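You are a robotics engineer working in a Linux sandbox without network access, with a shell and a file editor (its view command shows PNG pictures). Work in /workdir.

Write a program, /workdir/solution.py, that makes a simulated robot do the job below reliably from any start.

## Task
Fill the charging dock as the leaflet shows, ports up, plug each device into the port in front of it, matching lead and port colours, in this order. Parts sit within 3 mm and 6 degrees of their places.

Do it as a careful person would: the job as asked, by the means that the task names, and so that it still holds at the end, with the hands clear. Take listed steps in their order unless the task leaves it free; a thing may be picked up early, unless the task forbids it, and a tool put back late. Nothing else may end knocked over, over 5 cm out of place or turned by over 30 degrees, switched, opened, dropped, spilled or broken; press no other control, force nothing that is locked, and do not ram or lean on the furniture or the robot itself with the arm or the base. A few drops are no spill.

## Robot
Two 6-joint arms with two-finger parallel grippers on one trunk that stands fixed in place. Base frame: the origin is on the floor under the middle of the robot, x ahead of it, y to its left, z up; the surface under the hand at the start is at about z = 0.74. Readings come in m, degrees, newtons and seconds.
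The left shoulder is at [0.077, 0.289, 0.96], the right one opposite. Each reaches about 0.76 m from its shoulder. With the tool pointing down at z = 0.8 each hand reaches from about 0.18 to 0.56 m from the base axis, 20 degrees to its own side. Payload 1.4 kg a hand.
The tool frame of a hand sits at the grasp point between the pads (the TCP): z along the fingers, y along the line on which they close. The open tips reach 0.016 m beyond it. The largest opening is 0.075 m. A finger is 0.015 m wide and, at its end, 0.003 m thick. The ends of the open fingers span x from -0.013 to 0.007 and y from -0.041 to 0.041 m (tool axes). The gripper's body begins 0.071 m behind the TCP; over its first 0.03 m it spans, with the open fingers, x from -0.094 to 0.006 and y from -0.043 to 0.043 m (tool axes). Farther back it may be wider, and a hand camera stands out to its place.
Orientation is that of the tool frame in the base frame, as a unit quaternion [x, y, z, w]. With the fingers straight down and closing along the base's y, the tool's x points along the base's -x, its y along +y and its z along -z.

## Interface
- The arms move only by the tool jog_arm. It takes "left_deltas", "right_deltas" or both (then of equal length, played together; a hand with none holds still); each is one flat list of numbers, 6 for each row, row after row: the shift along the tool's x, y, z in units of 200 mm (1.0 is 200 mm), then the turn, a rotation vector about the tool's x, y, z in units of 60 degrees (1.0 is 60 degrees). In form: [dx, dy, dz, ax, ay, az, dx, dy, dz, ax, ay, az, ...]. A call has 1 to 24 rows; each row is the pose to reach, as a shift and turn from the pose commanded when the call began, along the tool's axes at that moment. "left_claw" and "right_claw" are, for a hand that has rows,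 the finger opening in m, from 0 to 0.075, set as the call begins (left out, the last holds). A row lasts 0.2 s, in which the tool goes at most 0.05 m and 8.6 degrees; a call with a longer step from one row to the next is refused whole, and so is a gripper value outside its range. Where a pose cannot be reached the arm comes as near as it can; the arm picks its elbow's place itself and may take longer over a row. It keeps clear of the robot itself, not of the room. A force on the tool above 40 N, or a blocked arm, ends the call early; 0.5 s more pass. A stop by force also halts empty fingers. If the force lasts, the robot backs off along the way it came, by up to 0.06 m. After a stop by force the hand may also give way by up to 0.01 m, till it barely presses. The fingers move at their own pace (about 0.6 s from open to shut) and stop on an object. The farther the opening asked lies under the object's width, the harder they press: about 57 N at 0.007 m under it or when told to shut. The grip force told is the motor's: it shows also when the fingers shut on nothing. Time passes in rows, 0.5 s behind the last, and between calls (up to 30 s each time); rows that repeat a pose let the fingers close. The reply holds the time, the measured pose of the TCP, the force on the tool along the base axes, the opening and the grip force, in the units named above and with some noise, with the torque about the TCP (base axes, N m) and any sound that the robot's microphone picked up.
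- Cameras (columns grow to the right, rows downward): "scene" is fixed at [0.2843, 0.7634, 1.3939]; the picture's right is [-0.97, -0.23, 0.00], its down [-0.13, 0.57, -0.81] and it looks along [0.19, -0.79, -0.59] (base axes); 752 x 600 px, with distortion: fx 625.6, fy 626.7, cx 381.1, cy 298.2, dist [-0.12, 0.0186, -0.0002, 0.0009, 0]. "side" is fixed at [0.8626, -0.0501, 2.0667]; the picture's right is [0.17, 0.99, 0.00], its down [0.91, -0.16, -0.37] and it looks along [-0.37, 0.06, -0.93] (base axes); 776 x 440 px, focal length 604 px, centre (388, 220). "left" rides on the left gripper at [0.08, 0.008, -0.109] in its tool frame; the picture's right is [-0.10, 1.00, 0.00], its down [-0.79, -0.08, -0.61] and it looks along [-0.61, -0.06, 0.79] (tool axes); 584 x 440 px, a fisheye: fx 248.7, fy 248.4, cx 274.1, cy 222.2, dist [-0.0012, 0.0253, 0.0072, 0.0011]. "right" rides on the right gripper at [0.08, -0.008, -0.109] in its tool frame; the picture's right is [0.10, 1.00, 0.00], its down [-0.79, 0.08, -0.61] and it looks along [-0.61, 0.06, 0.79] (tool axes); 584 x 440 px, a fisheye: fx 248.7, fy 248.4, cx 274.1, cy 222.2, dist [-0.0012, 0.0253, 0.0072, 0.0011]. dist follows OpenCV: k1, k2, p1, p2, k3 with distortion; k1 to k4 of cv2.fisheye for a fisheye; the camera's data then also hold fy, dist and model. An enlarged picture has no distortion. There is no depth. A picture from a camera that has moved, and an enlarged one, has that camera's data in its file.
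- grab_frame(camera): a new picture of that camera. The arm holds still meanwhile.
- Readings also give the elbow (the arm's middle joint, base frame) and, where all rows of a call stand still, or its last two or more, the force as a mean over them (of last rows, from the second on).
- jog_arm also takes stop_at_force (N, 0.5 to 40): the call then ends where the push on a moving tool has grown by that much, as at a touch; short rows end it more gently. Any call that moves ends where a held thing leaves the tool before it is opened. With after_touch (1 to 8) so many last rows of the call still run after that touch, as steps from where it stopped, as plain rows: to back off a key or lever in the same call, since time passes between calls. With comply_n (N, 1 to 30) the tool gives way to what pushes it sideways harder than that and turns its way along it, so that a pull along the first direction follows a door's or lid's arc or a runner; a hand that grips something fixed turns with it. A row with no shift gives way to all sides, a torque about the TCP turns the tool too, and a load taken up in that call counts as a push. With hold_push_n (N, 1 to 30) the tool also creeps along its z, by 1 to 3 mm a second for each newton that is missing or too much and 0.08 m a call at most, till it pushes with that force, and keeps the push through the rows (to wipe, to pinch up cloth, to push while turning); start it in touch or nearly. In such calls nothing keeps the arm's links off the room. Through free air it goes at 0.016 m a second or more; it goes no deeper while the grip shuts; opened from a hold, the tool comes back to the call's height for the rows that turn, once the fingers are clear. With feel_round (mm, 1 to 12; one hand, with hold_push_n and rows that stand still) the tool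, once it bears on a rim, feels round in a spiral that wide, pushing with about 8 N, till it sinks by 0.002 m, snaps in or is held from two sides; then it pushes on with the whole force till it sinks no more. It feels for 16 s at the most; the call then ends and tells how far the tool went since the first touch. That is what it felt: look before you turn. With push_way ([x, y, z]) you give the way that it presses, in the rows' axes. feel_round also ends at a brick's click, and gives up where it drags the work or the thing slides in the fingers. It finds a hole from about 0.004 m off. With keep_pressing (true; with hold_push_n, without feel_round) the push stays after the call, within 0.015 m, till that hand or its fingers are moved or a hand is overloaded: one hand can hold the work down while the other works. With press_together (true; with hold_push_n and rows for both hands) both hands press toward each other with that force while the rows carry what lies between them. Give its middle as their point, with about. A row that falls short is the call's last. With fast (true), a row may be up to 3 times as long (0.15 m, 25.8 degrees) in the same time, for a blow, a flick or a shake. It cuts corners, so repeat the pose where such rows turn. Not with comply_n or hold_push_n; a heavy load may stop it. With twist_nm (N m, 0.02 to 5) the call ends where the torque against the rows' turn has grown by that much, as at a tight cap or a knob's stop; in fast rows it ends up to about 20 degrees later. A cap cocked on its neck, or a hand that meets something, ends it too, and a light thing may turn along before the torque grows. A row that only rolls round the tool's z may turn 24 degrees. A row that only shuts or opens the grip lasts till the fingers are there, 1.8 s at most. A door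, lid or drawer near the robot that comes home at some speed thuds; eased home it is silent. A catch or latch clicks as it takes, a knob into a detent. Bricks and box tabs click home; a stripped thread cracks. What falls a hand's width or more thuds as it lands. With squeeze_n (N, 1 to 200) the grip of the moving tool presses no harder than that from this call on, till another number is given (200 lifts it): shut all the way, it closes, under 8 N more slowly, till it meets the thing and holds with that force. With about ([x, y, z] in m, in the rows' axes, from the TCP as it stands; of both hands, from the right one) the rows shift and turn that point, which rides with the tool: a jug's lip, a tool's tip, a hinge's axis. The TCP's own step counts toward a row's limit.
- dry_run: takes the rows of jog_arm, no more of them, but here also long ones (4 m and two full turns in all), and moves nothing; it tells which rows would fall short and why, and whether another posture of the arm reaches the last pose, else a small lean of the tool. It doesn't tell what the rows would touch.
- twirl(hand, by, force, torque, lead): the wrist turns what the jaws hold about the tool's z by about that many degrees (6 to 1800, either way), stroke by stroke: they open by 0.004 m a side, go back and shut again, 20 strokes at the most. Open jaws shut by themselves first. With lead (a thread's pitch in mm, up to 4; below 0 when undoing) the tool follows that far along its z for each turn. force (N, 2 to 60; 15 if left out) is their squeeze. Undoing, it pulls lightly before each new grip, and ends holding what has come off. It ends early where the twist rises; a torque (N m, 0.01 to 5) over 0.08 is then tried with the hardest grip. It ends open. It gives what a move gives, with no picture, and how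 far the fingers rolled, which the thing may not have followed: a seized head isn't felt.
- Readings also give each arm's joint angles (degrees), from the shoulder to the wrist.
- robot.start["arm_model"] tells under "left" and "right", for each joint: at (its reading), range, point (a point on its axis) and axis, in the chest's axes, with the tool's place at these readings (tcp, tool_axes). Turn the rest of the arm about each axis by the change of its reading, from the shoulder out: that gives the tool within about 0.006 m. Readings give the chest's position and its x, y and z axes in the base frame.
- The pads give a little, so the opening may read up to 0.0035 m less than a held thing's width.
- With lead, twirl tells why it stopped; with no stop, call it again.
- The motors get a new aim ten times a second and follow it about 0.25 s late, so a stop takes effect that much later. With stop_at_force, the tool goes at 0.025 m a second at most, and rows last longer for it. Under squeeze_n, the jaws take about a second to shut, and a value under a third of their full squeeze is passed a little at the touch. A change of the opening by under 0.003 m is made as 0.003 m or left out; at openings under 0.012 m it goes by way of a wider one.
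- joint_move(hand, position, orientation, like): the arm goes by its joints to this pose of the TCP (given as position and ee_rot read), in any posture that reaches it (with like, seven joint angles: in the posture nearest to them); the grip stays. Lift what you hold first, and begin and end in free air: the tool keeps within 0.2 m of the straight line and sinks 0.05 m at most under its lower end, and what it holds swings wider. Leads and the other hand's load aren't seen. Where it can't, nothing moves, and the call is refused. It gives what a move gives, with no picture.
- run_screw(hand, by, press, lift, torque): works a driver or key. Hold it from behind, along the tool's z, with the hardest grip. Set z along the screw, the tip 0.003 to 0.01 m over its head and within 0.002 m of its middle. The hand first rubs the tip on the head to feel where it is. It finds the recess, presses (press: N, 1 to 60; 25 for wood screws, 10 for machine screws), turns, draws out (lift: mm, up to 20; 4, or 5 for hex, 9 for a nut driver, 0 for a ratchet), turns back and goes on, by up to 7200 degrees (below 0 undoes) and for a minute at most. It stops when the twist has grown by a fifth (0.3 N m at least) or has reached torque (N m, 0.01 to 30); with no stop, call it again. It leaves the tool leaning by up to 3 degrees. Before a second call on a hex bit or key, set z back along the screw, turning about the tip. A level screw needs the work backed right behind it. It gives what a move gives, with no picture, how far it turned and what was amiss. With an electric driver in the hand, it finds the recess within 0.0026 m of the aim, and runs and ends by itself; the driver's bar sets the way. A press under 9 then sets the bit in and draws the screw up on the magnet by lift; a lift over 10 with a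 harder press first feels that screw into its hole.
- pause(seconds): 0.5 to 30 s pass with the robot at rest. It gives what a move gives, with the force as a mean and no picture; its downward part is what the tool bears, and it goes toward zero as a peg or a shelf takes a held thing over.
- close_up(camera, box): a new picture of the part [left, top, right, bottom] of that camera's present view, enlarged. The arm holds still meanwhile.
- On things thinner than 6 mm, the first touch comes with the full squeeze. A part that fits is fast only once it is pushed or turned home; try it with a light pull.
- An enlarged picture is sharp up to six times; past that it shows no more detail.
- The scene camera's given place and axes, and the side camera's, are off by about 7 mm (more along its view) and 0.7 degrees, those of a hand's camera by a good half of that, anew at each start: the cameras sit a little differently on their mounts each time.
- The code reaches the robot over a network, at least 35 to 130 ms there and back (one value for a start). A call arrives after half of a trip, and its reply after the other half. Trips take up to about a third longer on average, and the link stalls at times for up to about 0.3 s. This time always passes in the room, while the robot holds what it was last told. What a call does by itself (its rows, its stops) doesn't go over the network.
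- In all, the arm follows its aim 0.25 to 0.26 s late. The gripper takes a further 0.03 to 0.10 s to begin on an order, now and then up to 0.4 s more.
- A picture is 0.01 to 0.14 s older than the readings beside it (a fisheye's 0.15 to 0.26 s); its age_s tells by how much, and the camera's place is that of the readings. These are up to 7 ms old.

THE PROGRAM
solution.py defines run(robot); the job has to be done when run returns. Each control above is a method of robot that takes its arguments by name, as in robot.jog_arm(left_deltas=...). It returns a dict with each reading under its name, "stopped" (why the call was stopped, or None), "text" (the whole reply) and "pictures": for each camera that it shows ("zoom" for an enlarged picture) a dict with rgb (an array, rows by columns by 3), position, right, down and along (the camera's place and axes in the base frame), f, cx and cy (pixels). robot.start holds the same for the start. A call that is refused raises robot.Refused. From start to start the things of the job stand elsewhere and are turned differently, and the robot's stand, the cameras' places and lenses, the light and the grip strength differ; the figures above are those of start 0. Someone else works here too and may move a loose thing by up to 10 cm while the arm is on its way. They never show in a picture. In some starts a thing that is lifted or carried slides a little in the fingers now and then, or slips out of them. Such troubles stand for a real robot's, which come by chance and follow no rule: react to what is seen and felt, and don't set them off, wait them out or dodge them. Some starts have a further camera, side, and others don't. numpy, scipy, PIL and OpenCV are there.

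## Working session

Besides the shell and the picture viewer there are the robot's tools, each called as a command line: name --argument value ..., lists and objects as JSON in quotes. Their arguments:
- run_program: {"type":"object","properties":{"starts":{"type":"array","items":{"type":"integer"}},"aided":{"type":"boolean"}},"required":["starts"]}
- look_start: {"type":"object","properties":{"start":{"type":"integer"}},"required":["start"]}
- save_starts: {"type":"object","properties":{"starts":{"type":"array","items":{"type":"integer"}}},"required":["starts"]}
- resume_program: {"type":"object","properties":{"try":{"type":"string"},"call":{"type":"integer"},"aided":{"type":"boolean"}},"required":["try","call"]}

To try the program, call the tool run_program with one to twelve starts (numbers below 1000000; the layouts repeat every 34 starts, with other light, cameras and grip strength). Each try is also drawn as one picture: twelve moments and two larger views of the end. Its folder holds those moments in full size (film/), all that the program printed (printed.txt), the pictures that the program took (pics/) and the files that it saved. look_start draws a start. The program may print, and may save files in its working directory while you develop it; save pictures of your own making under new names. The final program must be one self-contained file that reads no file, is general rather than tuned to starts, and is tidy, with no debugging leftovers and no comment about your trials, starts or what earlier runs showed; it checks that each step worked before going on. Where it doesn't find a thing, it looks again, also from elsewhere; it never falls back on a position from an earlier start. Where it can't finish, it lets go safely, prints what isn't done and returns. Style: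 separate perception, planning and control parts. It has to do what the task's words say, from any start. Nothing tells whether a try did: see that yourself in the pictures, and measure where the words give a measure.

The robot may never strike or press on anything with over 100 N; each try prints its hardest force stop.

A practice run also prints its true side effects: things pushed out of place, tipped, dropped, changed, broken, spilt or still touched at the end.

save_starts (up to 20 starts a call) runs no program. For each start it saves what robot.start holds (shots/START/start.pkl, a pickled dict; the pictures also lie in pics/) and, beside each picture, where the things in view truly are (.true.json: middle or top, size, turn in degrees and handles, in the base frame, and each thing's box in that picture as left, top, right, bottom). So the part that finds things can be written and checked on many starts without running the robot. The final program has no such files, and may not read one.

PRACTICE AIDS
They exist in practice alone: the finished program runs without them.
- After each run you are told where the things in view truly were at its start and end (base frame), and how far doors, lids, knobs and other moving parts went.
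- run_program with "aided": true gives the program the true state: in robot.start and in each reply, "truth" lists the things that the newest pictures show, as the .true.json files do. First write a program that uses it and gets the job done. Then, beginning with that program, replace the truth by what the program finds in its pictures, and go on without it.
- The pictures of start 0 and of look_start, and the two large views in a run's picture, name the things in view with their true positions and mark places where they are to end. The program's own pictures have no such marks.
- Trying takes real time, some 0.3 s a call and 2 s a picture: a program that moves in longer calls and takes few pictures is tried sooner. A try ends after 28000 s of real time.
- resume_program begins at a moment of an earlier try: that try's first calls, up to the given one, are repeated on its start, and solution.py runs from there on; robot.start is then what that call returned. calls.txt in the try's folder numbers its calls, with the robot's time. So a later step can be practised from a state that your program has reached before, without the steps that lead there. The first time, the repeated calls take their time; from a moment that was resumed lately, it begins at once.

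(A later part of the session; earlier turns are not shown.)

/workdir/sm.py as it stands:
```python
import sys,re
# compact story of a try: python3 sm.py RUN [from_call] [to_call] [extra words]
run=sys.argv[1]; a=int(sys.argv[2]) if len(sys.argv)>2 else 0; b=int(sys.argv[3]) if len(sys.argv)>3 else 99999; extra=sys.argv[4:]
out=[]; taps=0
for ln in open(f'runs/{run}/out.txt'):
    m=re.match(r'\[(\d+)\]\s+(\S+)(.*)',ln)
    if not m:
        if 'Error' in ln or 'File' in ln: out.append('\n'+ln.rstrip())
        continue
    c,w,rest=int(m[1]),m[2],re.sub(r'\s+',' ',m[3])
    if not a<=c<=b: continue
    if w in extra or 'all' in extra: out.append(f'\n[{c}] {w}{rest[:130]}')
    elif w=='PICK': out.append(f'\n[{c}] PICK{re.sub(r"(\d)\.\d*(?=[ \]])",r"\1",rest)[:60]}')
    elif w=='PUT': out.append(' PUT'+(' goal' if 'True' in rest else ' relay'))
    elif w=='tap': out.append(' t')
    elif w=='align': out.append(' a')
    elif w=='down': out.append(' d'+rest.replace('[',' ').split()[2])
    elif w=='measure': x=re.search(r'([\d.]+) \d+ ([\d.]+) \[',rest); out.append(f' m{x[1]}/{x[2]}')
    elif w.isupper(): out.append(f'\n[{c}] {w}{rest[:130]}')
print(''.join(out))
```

run_program --starts '[20,12,15,1,6,8,4,27]'

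```text
start 20: the program ran to its end; ended at 743 s after 421 calls; force stops 0; side effects: none; picture: runs/018_start20/film.png
truly, at the start (base frame, m): dock divider middle [0.424, 0.295, 0.775], turned -118.0 degrees; dock divider middle [0.408, 0.263, 0.775], turned -118.0 degrees; dock divider middle [0.391, 0.231, 0.775], turned -118.0 degrees; dock divider middle [0.374, 0.199, 0.775], turned -118.0 degrees; dock divider middle [0.358, 0.167, 0.775], turned -118.0 degrees; small phone middle [0.341, 0.135, 0.807], turned -118.0 degrees; big battery pack middle [0.553, 0.284, 0.792], turned 154.0 degrees; slim battery pack middle [0.558, 0.49, 0.786], turned -166.0 degrees; pocket speaker middle [0.652, 0.027, 0.78], turned 17.0 degrees; short red lead middle [0.257, -0.26, 0.742]; wide red plug middle [0.286, -0.163, 0.744], turned -27.0 degrees; narrow red plug middle [0.319, -0.181, 0.744], turned -27.0 degrees; short white lead middle [0.666, -0.224, 0.742]; wide white plug middle [0.646, -0.124, 0.744], turned 1.0 degrees; narrow white plug middle [0.684, -0.125, 0.744], turned 1.0 degrees; short blue lead middle [0.465, -0.346, 0.742]
truly, at the end (base frame, m): dock divider middle [0.502, -0.113, 0.79], turned -90.0 degrees; dock divider middle [0.502, -0.056, 0.79], turned -90.0 degrees; dock divider middle [0.502, 0.0, 0.79], turned -90.0 degrees; dock divider middle [0.502, 0.056, 0.79], turned -91.0 degrees; dock divider middle [0.502, 0.112, 0.79], turned 90.0 degrees; small phone middle [0.341, 0.135, 0.807], turned -118.0 degrees; big battery pack middle [0.502, 0.028, 0.806], turned 90.0 degrees; slim battery pack middle [0.502, -0.029, 0.8], turned 90.0 degrees; pocket speaker middle [0.502, -0.085, 0.794], turned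 -90.0 degrees; short red lead middle [0.257, -0.26, 0.742]; wide red plug middle [0.286, -0.163, 0.744], turned -27.0 degrees; narrow red plug middle [0.319, -0.181, 0.744], turned -27.0 degrees; short white lead middle [0.666, -0.224, 0.742]; wide white plug middle [0.646, -0.124, 0.744], turned 1.0 degrees; narrow white plug middle [0.684, -0.125, 0.744], turned 1.0 degrees; short blue lead middle [0.465, -0.346, 0.742]
0.016
[396]    anchor 0.83 177 [ 0.16  0.55 -0.42 -0.01  0.06 -0.03]
[396]   measure phone 0.81 68 1.0 [-0.4   0.15 -2.7   0.15  1.34 -0.24]
[399]   gripped 12.6 10.0 [-0.1  0.1  1. ]
[401] SETBACK the fingers missed the phone
[421] real 815 cpu 111

start 12: the program ran to its end; ended at 439 s after 243 calls; force stops 0; side effects: cd divider4 is still touched; picture: runs/018_start12/film.png
truly, at the start (base frame, m): dock divider middle [0.446, 0.276, 0.775], turned -63.0 degrees; dock divider middle [0.462, 0.244, 0.775], turned -63.0 degrees; dock divider middle [0.479, 0.213, 0.775], turned -63.0 degrees; dock divider middle [0.495, 0.181, 0.775], turned -63.0 degrees; dock divider middle [0.512, 0.149, 0.775], turned -63.0 degrees; small phone middle [0.529, 0.117, 0.807], turned -63.0 degrees; big battery pack middle [0.395, -0.125, 0.792], turned 173.0 degrees; slim battery pack middle [0.426, -0.006, 0.786], turned -95.0 degrees; pocket speaker middle [0.654, 0.097, 0.78], turned -177.0 degrees; short red lead middle [0.304, -0.351, 0.742]; wide red plug middle [0.33, -0.253, 0.744], turned -25.0 degrees; narrow red plug middle [0.363, -0.27, 0.744], turned -25.0 degrees; short white lead middle [0.665, -0.399, 0.742]; wide white plug middle [0.712, -0.309, 0.744], turned -39.0 degrees; narrow white plug middle [0.741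, -0.334, 0.744], turned -39.0 degrees; short blue lead middle [0.611, -0.324, 0.743]
truly, at the end (base frame, m): dock divider middle [0.446, 0.276, 0.775], turned -63.0 degrees; dock divider middle [0.462, 0.245, 0.775], turned -63.0 degrees; dock divider middle [0.479, 0.213, 0.775], turned -63.0 degrees; dock divider middle [0.225, -0.503, 0.972], turned -120.0 degrees; dock divider middle [0.512, 0.149, 0.775], turned -63.0 degrees; small phone middle [0.529, 0.117, 0.807], turned -63.0 degrees; big battery pack middle [0.333, -0.118, 0.753], turned 173.0 degrees; slim battery pack middle [0.426, -0.006, 0.786], turned -95.0 degrees; pocket speaker middle [0.654, 0.097, 0.78], turned -177.0 degrees; short red lead middle [0.304, -0.351, 0.742]; wide red plug middle [0.33, -0.253, 0.744], turned -25.0 degrees; narrow red plug middle [0.363, -0.27, 0.744], turned -25.0 degrees; short white lead middle [0.665, -0.399, 0.742]; wide white plug middle [0.712, -0.309, 0.744], turned -39.0 degrees; narrow white plug middle [0.741, -0.334, 0.744], turned -39.0 degrees; short blue lead middle [0.611, -0.324, 0.743]
.2  -0.02 -0.03  0.02 -0.02]
[224]    anchor 0.98 431 [ 0.05 -0.01 -0.03 -0.    0.04 -0.02]
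[224]   gauge divider 3 0.38 57 0.97 [ 3.58  0.34  8.04  0.2   0.07 -0.15]
[224] SETBACK the divider is not in the hand as it should be
[243] real 590 cpu 70

start 15: the program ran to its end; ended at 910 s after 456 calls; force stops 0; side effects: cd divider2 is still touched; picture: runs/018_start15/film.png
truly, at the start (base frame, m): dock divider middle [0.569, 0.278, 0.775], turned -95.0 degrees; dock divider middle [0.566, 0.242, 0.775], turned -95.0 degrees; dock divider middle [0.563, 0.206, 0.775], turned -95.0 degrees; dock divider middle [0.56, 0.17, 0.775], turned -95.0 degrees; dock divider middle [0.557, 0.134, 0.775], turned -95.0 degrees; small phone middle [0.554, 0.098, 0.807], turned -95.0 degrees; big battery pack middle [0.37, -0.039, 0.792], turned -90.0 degrees; slim battery pack middle [0.429, -0.164, 0.786], turned 70.0 degrees; pocket speaker middle [0.577, 0.357, 0.78], turned 170.0 degrees; short red lead middle [0.43, -0.401, 0.742]; wide red plug middle [0.424, -0.299, 0.744], turned -8.0 degrees; narrow red plug middle [0.461, -0.306, 0.744], turned -8.0 degrees; short white lead middle [0.701, -0.465, 0.742]; wide white plug middle [0.667, -0.369, 0.744], turned 9.0 degrees; narrow white plug middle [0.704, -0.364, 0.744], turned 9.0 degrees; short blue lead middle [0.385, -0.315, 0.742]
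truly, at the end (base frame, m): dock divider middle [0.569, 0.278, 0.775], turned -95.0 degrees; dock divider middle [0.23, -0.542, 0.969], turned -120.0 degrees; dock divider middle [0.563, 0.206, 0.775], turned -95.0 degrees; dock divider middle [0.56, 0.17, 0.775], turned -95.0 degrees; dock divider middle [0.557, 0.134, 0.775], turned -95.0 degrees; small phone middle [0.554, 0.098, 0.807], turned -95.0 degrees; big battery pack middle [0.37, -0.039, 0.792], turned -90.0 degrees; slim battery pack middle [0.429, -0.164, 0.786], turned 70.0 degrees; pocket speaker middle [0.577, 0.357, 0.78], turned 170.0 degrees; short red lead middle [0.43, -0.401, 0.742]; wide red plug middle [0.424, -0.299, 0.744], turned -8.0 degrees; narrow red plug middle [0.461, -0.306, 0.744], turned -8.0 degrees; short white lead middle [0.701, -0.465, 0.742]; wide white plug middle [0.667, -0.369, 0.744], turned 9.0 degrees; narrow white plug middle [0.704, -0.364, 0.744], turned 9.0 degrees; short blue lead middle [0.385, -0.315, 0.742]
0.18] [-7.5 -1.3 11.3]
[435]   tap [-0.9   1.56] [ 2.6   0.17  1.   -0.76 -1.13 -0.2 ] [-6.7 -1.1 11.1]
[436]   tap [-0.9  -1.56] [ 3.62 -1.86  0.92 -0.41 -1.29 -0.18] [-5.9 -0.5 12.1]
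[437] SETBACK the divider does not go in
[456] real 1056 cpu 134

start 1: the program ran to its end; ended at 1155 s after 620 calls; force stops 0; side effects: cd divider4 is still touched; picture: runs/018_start1/film.png
truly, at the start (base frame, m): dock divider middle [0.443, 0.4, 0.775], turned -94.0 degrees; dock divider middle [0.44, 0.364, 0.775], turned -94.0 degrees; dock divider middle [0.438, 0.328, 0.775], turned -94.0 degrees; dock divider middle [0.436, 0.292, 0.775], turned -94.0 degrees; dock divider middle [0.433, 0.256, 0.775], turned -94.0 degrees; small phone middle [0.431, 0.22, 0.807], turned -94.0 degrees; big battery pack middle [0.583, 0.325, 0.792], turned 57.0 degrees; slim battery pack middle [0.564, -0.087, 0.786], turned 11.0 degrees; pocket speaker middle [0.407, 0.153, 0.78], turned -155.0 degrees; short red lead middle [0.326, -0.214, 0.742]; wide red plug middle [0.353, -0.116, 0.744], turned -26.0 degrees; narrow red plug middle [0.386, -0.134, 0.744], turned -26.0 degrees; short white lead middle [0.621, -0.258, 0.742]; wide white plug middle [0.66, -0.164, 0.744], turned -33.0 degrees; narrow white plug middle [0.691, -0.186, 0.744], turned -34.0 degrees; short blue lead middle [0.542, -0.244, 0.746]
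truly, at the end (base frame, m): dock divider middle [0.502, -0.112, 0.79], turned -90.0 degrees; dock divider middle [0.502, -0.056, 0.79], turned -90.0 degrees; dock divider middle [0.502, 0.0, 0.79], turned -90.0 degrees; dock divider middle [0.233, 0.514, 0.966], turned -60.0 degrees; dock divider middle [0.433, 0.252, 0.775], turned -94.0 degrees; small phone middle [0.431, 0.217, 0.807], turned -94.0 degrees; big battery pack middle [0.583, 0.325, 0.792], turned 57.0 degrees; slim battery pack middle [0.564, -0.087, 0.786], turned 11.0 degrees; pocket speaker middle [0.407, 0.153, 0.78], turned -155.0 degrees; short red lead middle [0.326, -0.214, 0.742]; wide red plug middle [0.353, -0.116, 0.744], turned -26.0 degrees; narrow red plug middle [0.386, -0.134, 0.744], turned -26.0 degrees; short white lead middle [0.621, -0.258, 0.742]; wide white plug middle [0.66, -0.164, 0.744], turned -33.0 degrees; narrow white plug middle [0.691, -0.186, 0.744], turned -34.0 degrees; short blue lead middle [0.542, -0.244, 0.746]
0.05] [ 3.5 -1.1 11.2]
[598]   tap [-0.9   1.56] [-0.94  2.28 -0.01  0.19 -0.14 -0.21] [ 2.4 -2.3 11.7]
[599]   tap [-0.9  -1.56] [-0.58 -0.17  0.27  0.53 -0.28 -0.25] [ 4.  -2.7 11.3]
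[600] SETBACK the divider does not go in
[620] real 1334 cpu 144

start 6: the program ran to its end; ended at 867 s after 462 calls; force stops 0; side effects: none; picture: runs/018_start6/film.png
truly, at the start (base frame, m): dock divider middle [0.392, 0.164, 0.775], turned -82.0 degrees; dock divider middle [0.397, 0.129, 0.775], turned -82.0 degrees; dock divider middle [0.402, 0.093, 0.775], turned -82.0 degrees; dock divider middle [0.407, 0.057, 0.775], turned -82.0 degrees; dock divider middle [0.412, 0.022, 0.775], turned -82.0 degrees; small phone middle [0.417, -0.014, 0.807], turned -82.0 degrees; big battery pack middle [0.502, 0.075, 0.792], turned 157.0 degrees; slim battery pack middle [0.623, -0.28, 0.786], turned -106.0 degrees; pocket speaker middle [0.466, 0.233, 0.78], turned -13.0 degrees; short red lead middle [0.375, -0.553, 0.742]; wide red plug middle [0.384, -0.452, 0.744], turned -17.0 degrees; narrow red plug middle [0.42, -0.464, 0.744], turned -17.0 degrees; short white lead middle [0.658, -0.447, 0.742]; wide white plug middle [0.66, -0.345, 0.744], turned -12.0 degrees; narrow white plug middle [0.696, -0.354, 0.744], turned -12.0 degrees; short blue lead middle [0.556, -0.446, 0.742]
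truly, at the end (base frame, m): dock divider middle [0.502, -0.144, 0.79], turned -90.0 degrees; dock divider middle [0.502, -0.2, 0.79], turned -89.0 degrees; dock divider middle [0.502, -0.256, 0.79], turned -90.0 degrees; dock divider middle [0.502, -0.312, 0.79], turned -90.0 degrees; dock divider middle [0.502, -0.089, 0.79], turned -90.0 degrees; small phone middle [0.417, -0.014, 0.807], turned -82.0 degrees; big battery pack middle [0.502, -0.172, 0.806], turned 90.0 degrees; slim battery pack middle [0.502, -0.228, 0.8], turned -90.0 degrees; pocket speaker middle [0.502, -0.284, 0.794], turned -90.0 degrees; short red lead middle [0.375, -0.553, 0.742]; wide red plug middle [0.384, -0.452, 0.744], turned -17.0 degrees; narrow red plug middle [0.42, -0.464, 0.744], turned -17.0 degrees; short white lead middle [0.658, -0.447, 0.742]; wide white plug middle [0.66, -0.345, 0.744], turned -12.0 degrees; narrow white plug middle [0.696, -0.354, 0.744], turned -12.0 degrees; short blue lead middle [0.556, -0.446, 0.742]
0.016
[441]    anchor 0.86 195 [ 1.3  -0.73  0.78 -0.03  0.13  0.04]
[441]   measure phone 0.81 68 1.0 [-0.21 -0.26 -2.   -0.07  0.83  0.24]
[444]   gripped 12.7 10.0 [-1.5 -1.4 -0.5]
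[446] SETBACK the fingers missed the phone
[462] real 928 cpu 129

start 8: the program ran to its end; ended at 957 s after 471 calls; force stops 0; side effects: none; picture: runs/018_start8/film.png
truly, at the start (base frame, m): dock divider middle [0.531, 0.228, 0.775], turned -114.0 degrees; dock divider middle [0.516, 0.195, 0.775], turned -114.0 degrees; dock divider middle [0.502, 0.162, 0.775], turned -114.0 degrees; dock divider middle [0.487, 0.129, 0.775], turned -114.0 degrees; dock divider middle [0.472, 0.096, 0.775], turned -114.0 degrees; small phone middle [0.458, 0.063, 0.807], turned -114.0 degrees; big battery pack middle [0.582, -0.141, 0.792], turned -171.0 degrees; slim battery pack middle [0.373, 0.344, 0.786], turned 105.0 degrees; pocket speaker middle [0.632, -0.07, 0.78], turned -100.0 degrees; short red lead middle [0.336, -0.458, 0.742]; wide red plug middle [0.38, -0.366, 0.744], turned -37.0 degrees; narrow red plug middle [0.41, -0.39, 0.744], turned -37.0 degrees; short white lead middle [0.728, -0.398, 0.742]; wide white plug middle [0.679, -0.309, 0.744], turned 18.0 degrees; narrow white plug middle [0.715, -0.298, 0.744], turned 18.0 degrees; short blue lead middle [0.635, -0.354, 0.742]
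truly, at the end (base frame, m): dock divider middle [0.502, -0.263, 0.79], turned -90.0 degrees; dock divider middle [0.502, -0.206, 0.79], turned -90.0 degrees; dock divider middle [0.502, -0.15, 0.79], turned -90.0 degrees; dock divider middle [0.502, -0.094, 0.79], turned -90.0 degrees; dock divider middle [0.502, -0.039, 0.79], turned -90.0 degrees; small phone middle [0.458, 0.064, 0.807], turned -114.0 degrees; big battery pack middle [0.502, -0.122, 0.806], turned -90.0 degrees; slim battery pack middle [0.502, -0.179, 0.8], turned -90.0 degrees; pocket speaker middle [0.502, -0.234, 0.794], turned -91.0 degrees; short red lead middle [0.336, -0.458, 0.742]; wide red plug middle [0.38, -0.366, 0.744], turned -37.0 degrees; narrow red plug middle [0.41, -0.39, 0.744], turned -37.0 degrees; short white lead middle [0.728, -0.398, 0.742]; wide white plug middle [0.679, -0.309, 0.744], turned 18.0 degrees; narrow white plug middle [0.715, -0.298, 0.744], turned 18.0 degrees; short blue lead middle [0.635, -0.354, 0.742]
.016
[445]    anchor 0.85 185 [-0.62  3.24 -0.   -0.11  0.13  0.85]
[445]   measure phone 0.93 78 0.92 [-0.28 -0.23 -1.26  0.18  0.69  0.12]
[448]   gripped 12.9 10.0 [-0.1 -0.4  0.1]
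[450] SETBACK the fingers missed the phone
[471] real 995 cpu 124

start 4: the program ran to its end; ended at 278 s after 160 calls; force stops 0; side effects: none; picture: runs/018_start4/film.png
truly, at the start (base frame, m): dock divider middle [0.422, 0.312, 0.775], turned -85.0 degrees; dock divider middle [0.426, 0.276, 0.775], turned -85.0 degrees; dock divider middle [0.429, 0.24, 0.775], turned -85.0 degrees; dock divider middle [0.432, 0.205, 0.775], turned -85.0 degrees; dock divider middle [0.436, 0.169, 0.775], turned -85.0 degrees; small phone middle [0.439, 0.133, 0.807], turned -85.0 degrees; big battery pack middle [0.643, -0.023, 0.792], turned -135.0 degrees; slim battery pack middle [0.525, 0.055, 0.786], turned -127.0 degrees; pocket speaker middle [0.41, 0.05, 0.78], turned -70.0 degrees; short red lead middle [0.267, -0.299, 0.742]; wide red plug middle [0.277, -0.198, 0.744], turned -16.0 degrees; narrow red plug middle [0.313, -0.21, 0.744], turned -16.0 degrees; short white lead middle [0.659, -0.312, 0.742]; wide white plug middle [0.676, -0.212, 0.744], turned -21.0 degrees; narrow white plug middle [0.712, -0.226, 0.744], turned -21.0 degrees; short blue lead middle [0.573, -0.295, 0.743]
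truly, at the end (base frame, m): dock divider middle [0.422, 0.312, 0.775], turned -85.0 degrees; dock divider middle [0.426, 0.276, 0.775], turned -85.0 degrees; dock divider middle [0.429, 0.24, 0.775], turned -85.0 degrees; dock divider middle [0.432, 0.205, 0.775], turned -85.0 degrees; dock divider middle [0.436, 0.169, 0.775], turned -85.0 degrees; small phone middle [0.439, 0.133, 0.807], turned -85.0 degrees; big battery pack middle [0.643, -0.023, 0.792], turned -135.0 degrees; slim battery pack middle [0.525, 0.055, 0.786], turned -127.0 degrees; pocket speaker middle [0.41, 0.05, 0.78], turned -70.0 degrees; short red lead middle [0.267, -0.299, 0.742]; wide red plug middle [0.277, -0.198, 0.744], turned -16.0 degrees; narrow red plug middle [0.313, -0.21, 0.744], turned -16.0 degrees; short white lead middle [0.659, -0.312, 0.742]; wide white plug middle [0.676, -0.212, 0.744], turned -21.0 degrees; narrow white plug middle [0.712, -0.226, 0.744], turned -21.0 degrees; short blue lead middle [0.573, -0.295, 0.743]
    0.   1000.  ]
 [ 522.02   50.27  740.  ]]
[142] find big battery pack [(0.36, True), (0.33, True), (0.32, False)] [[  20.3   999.79    0.  ]
 [ 146.3  -320.93  753.  ]]
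[142] SETBACK the big battery pack is not where it was
[160] real 335 cpu 67

start 27: the program ran to its end; ended at 907 s after 432 calls; force stops 0; side effects: cd divider3 is still touched; picture: runs/018_start27/film.png
truly, at the start (base frame, m): dock divider middle [0.538, 0.248, 0.775], turned -85.0 degrees; dock divider middle [0.541, 0.212, 0.775], turned -85.0 degrees; dock divider middle [0.544, 0.176, 0.775], turned -85.0 degrees; dock divider middle [0.548, 0.14, 0.775], turned -85.0 degrees; dock divider middle [0.551, 0.104, 0.775], turned -85.0 degrees; small phone middle [0.554, 0.068, 0.807], turned -85.0 degrees; big battery pack middle [0.327, -0.098, 0.792], turned -164.0 degrees; slim battery pack middle [0.419, 0.06, 0.786], turned -137.0 degrees; pocket speaker middle [0.521, 0.372, 0.78], turned -106.0 degrees; short red lead middle [0.251, -0.323, 0.742]; wide red plug middle [0.276, -0.225, 0.744], turned -26.0 degrees; narrow red plug middle [0.31, -0.243, 0.744], turned -26.0 degrees; short white lead middle [0.733, -0.366, 0.742]; wide white plug middle [0.705, -0.27, 0.744], turned 2.0 degrees; narrow white plug middle [0.743, -0.264, 0.744], turned 2.0 degrees; short blue lead middle [0.596, -0.332, 0.742]
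truly, at the end (base frame, m): dock divider middle [0.538, 0.248, 0.775], turned -85.0 degrees; dock divider middle [0.541, 0.212, 0.775], turned -85.0 degrees; dock divider middle [0.233, 0.497, 0.971], turned -60.0 degrees; dock divider middle [0.502, -0.212, 0.79], turned -89.0 degrees; dock divider middle [0.551, 0.104, 0.775], turned -85.0 degrees; small phone middle [0.554, 0.069, 0.807], turned -85.0 degrees; big battery pack middle [0.327, -0.098, 0.792], turned -164.0 degrees; slim battery pack middle [0.419, 0.06, 0.786], turned -137.0 degrees; pocket speaker middle [0.521, 0.372, 0.78], turned -106.0 degrees; short red lead middle [0.251, -0.323, 0.742]; wide red plug middle [0.276, -0.225, 0.744], turned -26.0 degrees; narrow red plug middle [0.31, -0.243, 0.744], turned -26.0 degrees; short white lead middle [0.733, -0.366, 0.742]; wide white plug middle [0.705, -0.27, 0.744], turned 2.0 degrees; narrow white plug middle [0.743, -0.264, 0.744], turned 2.0 degrees; short blue lead middle [0.596, -0.332, 0.742]
17  0.71] [ 0.2 -3.6  6.5]
[409]   tap [-0.9   1.56] [ 1.83  1.74  1.02  0.06 -1.17  0.43] [-5.  6.  6.]
[410]   tap [-0.9  -1.56] [ 0.9   1.58  0.71  0.67 -0.91  0.52] [-4.6  2.   5.9]
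[411] SETBACK the divider does not go in
[432] real 1021 cpu 82
```

```bash
cd /workdir; for s in 20 6 8 4; do echo "== $s"; python3 sm.py 018_start$s 0 999 | cut -c1-200 | head -24; done
```

```text
== 20

[66] EARLY speaker
[66] PICK speaker 10 right [ 15 -53 0 ] 0.016 m0.62/0.84 PUT goal a a d0.67 m0.6/0.86
[86] PICK divider 7 left [-27 -53 0 ] 0.016 m0.75/0.88 PUT goal a a t d-0. m0.93/1.0
[108] PICK divider 6 left [-27 -30 0 ] 0.016 m0.86/0.88 PUT goal a a a t t t t t t t a a t t t t t t t a a t d-0.31 m0.89/1.0
[157] PICK divider 5 left [-27 -20 0 ] 0.016 m0.89/0.81 PUT goal a a a a t d6.81 a a t t d-0.42 m0.93/1.0
[193] PICK divider 5 left [-27 -20 0 ] 0.016 m0.89/0.86 PUT goal a a t d-0.44 m0.86/1.0
[213] PICK divider 10 left [ 62 -10 0 ] 0.016 m0.0/0.0 m0.83/0.23 m0.0/0.0 PUT goal a a t d-0.58 m0.92/1.0
[238] PICK speaker 6 right [ 44 -10 0 ] 0.016 m0.85/0.97 PUT goal a a t d-2.25 m0.95/0.92
[258] PICK slim battery pack 10 left [ 14 -40 0 ] 0.016 m0.77/1.0 PUT goal a a a a t d-1.16 m0.79/1.0
[285] PICK big battery pack 5 left [ 64 -20 0 ] 0.016 m0.9/1.0 PUT goal a a t d-0.6 m0.87/1.0
[308] PICK phone 5 left [-27 -20 0 ] 0.016 m0.77/1.0
[317] SETBACK the fingers missed the phone
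[338] PICK phone 5 left [-27 -20 0 ] 0.016 m0.85/0.98
[345] SETBACK the fingers missed the phone
[366] PICK phone 5 left [-27 -20 0 ] 0.016 m0.79/0.98
[373] SETBACK the fingers missed the phone
[394] PICK phone 5 left [-27 -20 0 ] 0.016 m0.81/1.0
[401] SETBACK the fingers missed the phone
== 6

[66] PICK divider 5 right [ 7 -20 0 ] 0.016 m0.91/0.92 PUT goal a a a t t t t t t t a a t d-0.37 m0.82/1.0
[101] PICK divider 5 right [ 7 -20 0 ] 0.016 m0.84/0.62 PUT goal a a t t d-1.03 m0.89/0.98
[121] PICK divider 5 right [ 7 -30 0 ] 0.016 m0.89/0.69 PUT goal a a a t d6.08 a a a t d7.35 a a a a t d6.02 a a a t d6.39 a a a a t d6.31
[187] SETBACK the divider does not go in PUT goal a a a a t d6.08 a a a t t t t t t t a a a t d5.93 a a a t d6.15 a a t d-0.79 m0.87/1.0
[247] PICK divider 6 right [ 7 -40 0 ] 0.016 m0.91/0.65 PUT goal a a t d0.15 m0.82/1.0
[268] PICK divider 10 right [ 97 -10 -0 ] 0.016 m0.0/0.0 m0.92/0.08 m0.0/0.0 PUT goal a a t d-0.24 m0.86/0.98
[294] PICK speaker 12 left [-102 -10 0 ] 0.016 m0.78/0.97 PUT relay a a d-2.78 m0.81/0.97
[312] PICK speaker 6 right [ 90 -19 -0] 0.016 m0.83/1.0 PUT goal a a t d-1.04 m0.82/0.96
[333] PICK slim battery pack 5 right [-16 -30 0 ] 0.016 m0.75/1.0 PUT goal a a a t d-0.91 m0.72/1.0
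[356] PICK big battery pack 6 right [ 66 -40 -0 ] 0.016 m0.85/0.7 PUT goal a a t d-0.85 m0.91/0.98
[379] PICK phone 5 right [ 7 -20 0 ] 0.016 m0.8/0.95
[390] SETBACK the fingers missed the phone
[411] PICK phone 5 right [ 7 -20 0 ] 0.016 m0.77/0.97
[418] SETBACK the fingers missed the phone
[439] PICK phone 5 right [ 6 -20 0 ] 0.016 m0.81/1.0
[446] SETBACK the fingers missed the phone
== 8

[62] PICK divider 10 left [-23 -30 0 ] 0.016 m0.86/0.94 PUT relay a a t t t t t t t a a t t t t t t t a a t t t t t t t a a t t t t t t t a a t t t t t t t
[126] SETBACK the divider does not go in PUT relay a a a t d-1.42 m0.84/1.0
[140] PICK divider 5 right [ 0 -20 -0] 0.016 m0.89/1.0 PUT goal a a t d-0.67 m0.93/1.0
[161] PICK divider 10 left [-23 -30 0 ] 0.016 m0.86/0.88 PUT relay a a t t t t t t t a a a t t t t t t t a a t t d-0.63 m0.82/1.0
[205] PICK divider 5 right [ -0 -20 0] 0.016 m0.93/1.0 PUT goal a a a t t d1.63 m0.91/1.0
[229] PICK divider 7 left [-23 -53 0 ] 0.016 m1.0/0.08 PUT goal a a t d-0.39 m0.93/1.0
[249] PICK divider 6 left [-23 -40 0 ] 0.016 m0.91/0.38 PUT goal a a t d0.23 m0.88/1.0
[269] PICK divider 9 left [-113 -40 0 ] 0.016 m0.96/0.0 PUT goal a a a a t d1.91 m0.88/1.0
[292] PICK speaker 9 right [-10 -40 -0 ] 0.007 m0.94/1.0 PUT goal a a t t d-0.24 m0.8/0.98
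[314] PICK slim battery pack 11 left [ 18 -10 0 ] 0.016 m0.61/0.95 PUT relay a a a d-4.24 m0.83/1.0
[335] PICK slim battery pack 5 right [ 91 -20 -0] 0.016 m0.87/1.0 PUT goal a a a a t d-2.11 m0.62/1.0
[362] PICK big battery pack 10 right [ 9 -30 0 ] 0.016 m0.89/0.9 PUT goal a a a t d-1.46 m0.87/0.19
[386] PICK phone 6 left [-23 -40 0 ] 0.016 m0.88/1.0
[394] SETBACK the fingers missed the phone
[415] PICK phone 6 left [-24 -40 0 ] 0.016 m0.9/0.97
[422] SETBACK the fingers missed the phone
[443] PICK phone 6 left [-25 -40 0 ] 0.016 m0.93/0.92
[450] SETBACK the fingers missed the phone
== 4

[72] SETBACK the big battery pack is not where it was
[96] SETBACK the big battery pack is not where it was
[118] SETBACK the big battery pack is not where it was
[142] SETBACK the big battery pack is not where it was
```

```bash
cd /workdir && for s in 12 15 1 27; do echo "== $s"; python3 sm.py 018_start$s 0 999 | cut -c1-170 | head -12; done
```

```text
== 12

[69] PICK divider 6 right [ 27 -53 0 ] 0.016 m0.95/0.25 PUT goal a a a t t t t t t t a a a t t t t t t t a a a t t t t t t t a a a t t t t t t t a a a t t t t t t t
[157] SETBACK the divider does not go in PUT goal a a a t t t t t t t a a a t t t t t t t a a a a t t t t t t t
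[212] SETBACK the divider is not in the hand as it should be PUT goal
[218] SETBACK the divider is not in the hand as it should be PUT goal
[224] SETBACK the divider is not in the hand as it should be
== 15

[64] PICK divider 11 left [ -4 -30 0 ] 0.016 m0.91/1.0 PUT relay a a a a t t t t t t t a a a a t t t d0.22 m0.91/1.0
[105] PICK divider 6 right [ 0 -40 -0] 0.016 m0.91/1.0 PUT goal a a a t t t t t t t a a a a t t t t t t t a a a a t t t t t t t a a a t t t t t t t a a a t t t t t t t
[196] SETBACK the divider does not go in PUT goal a a a t t t t t t t a a a t t t t t t t a a a t t t t t t t a a a t t t t t t t a a a a t t t t t t t
[277] SETBACK the divider does not go in PUT goal a a a t t t t t t t a a a a t t t t t t t a a a t t t t t t t a a a t t t t t t t a a a t t t t t t t
[357] SETBACK the divider does not go in PUT goal a a a a t t t t t t t a a a t t t t t t t a a a t t t t t t t a a a t t t t t t t a a a t t t t t t t
[437] SETBACK the divider does not go in
== 1

[66] PICK divider 7 left [ -3 -53 0 ] 0.016 m0.87/0.58 PUT goal a a a t t t t t t t a a a a t t t t t t t a a a a t t t t t t t a a a a t t t t t t t a a t t d-1. m0.91/1
[161] PICK divider 6 left [ -3 -40 0 ] 0.016 m0.82/0.83 PUT goal a a a a t t t t t t t a a a a t t t t t t t a a a t t t t t t t a a a a t t t t t t t a a a t d0.81 m0.89
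[255] PICK divider 5 left [ -3 -30 0 ] 0.016 m0.78/1.0 PUT goal a a a t d8.52 a a a t d8.34 a a a a t d7.34 a a a t d8.78 a a a t t t t t t t
[328] SETBACK the divider does not go in PUT goal a a a t d8.65 a a a t d7.8 a a a t t t t t t t a a a a t d8.44 a a a t t t t t t t
[399] SETBACK the divider does not go in PUT goal a a a t t t t t t t a a t d-0.64 m0.93/1.0
[428] PICK divider 5 left [ -3 -20 0 ] 0.016 m0.91/0.83 PUT goal a a a a t t t t t t t a a a a t t t t t t t a a a t d8.29 a a a t t t t t t t a a a t t t t t t t
[515] SETBACK the divider does not go in PUT goal a a a a t t t t t t t a a a t t t t t t t a a a a t t t t t t t a a a t t t t t t t a a a a t t t t t t t
[600] SETBACK the divider does not go in
== 27

[66] PICK divider 7 right [ 4 -53 0 ] 0.016 m0.91/0.94 PUT goal a a t d-0.91 m0.82/1.0
[86] PICK divider 8 left [ 4 -53 0 ] 0.016 m0.89/1.0 PUT goal a a a t t t t t t t a a a t t t t t t t a a a t t t t t t t a a a a t t t t t t t a a t t t t t t t
[170] SETBACK the divider does not go in PUT goal a a a a t t t t t t t a a a a t t t t t t t a a t t t t t t t a a a a t t t t t t t a a t t t t t t t
[253] SETBACK the divider does not go in PUT goal a a a a t t t t t t t a a a a t t t t t t t a a t t t t t t t a a a a t t t t t t t a a t t t t t t t
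[333] SETBACK the divider does not go in PUT goal a a a a t t t t t t t a a a t t t t t t t a a a t t t t t t t a a a a t t t t t t t a a t t t t t t t
[411] SETBACK the divider does not go in
```

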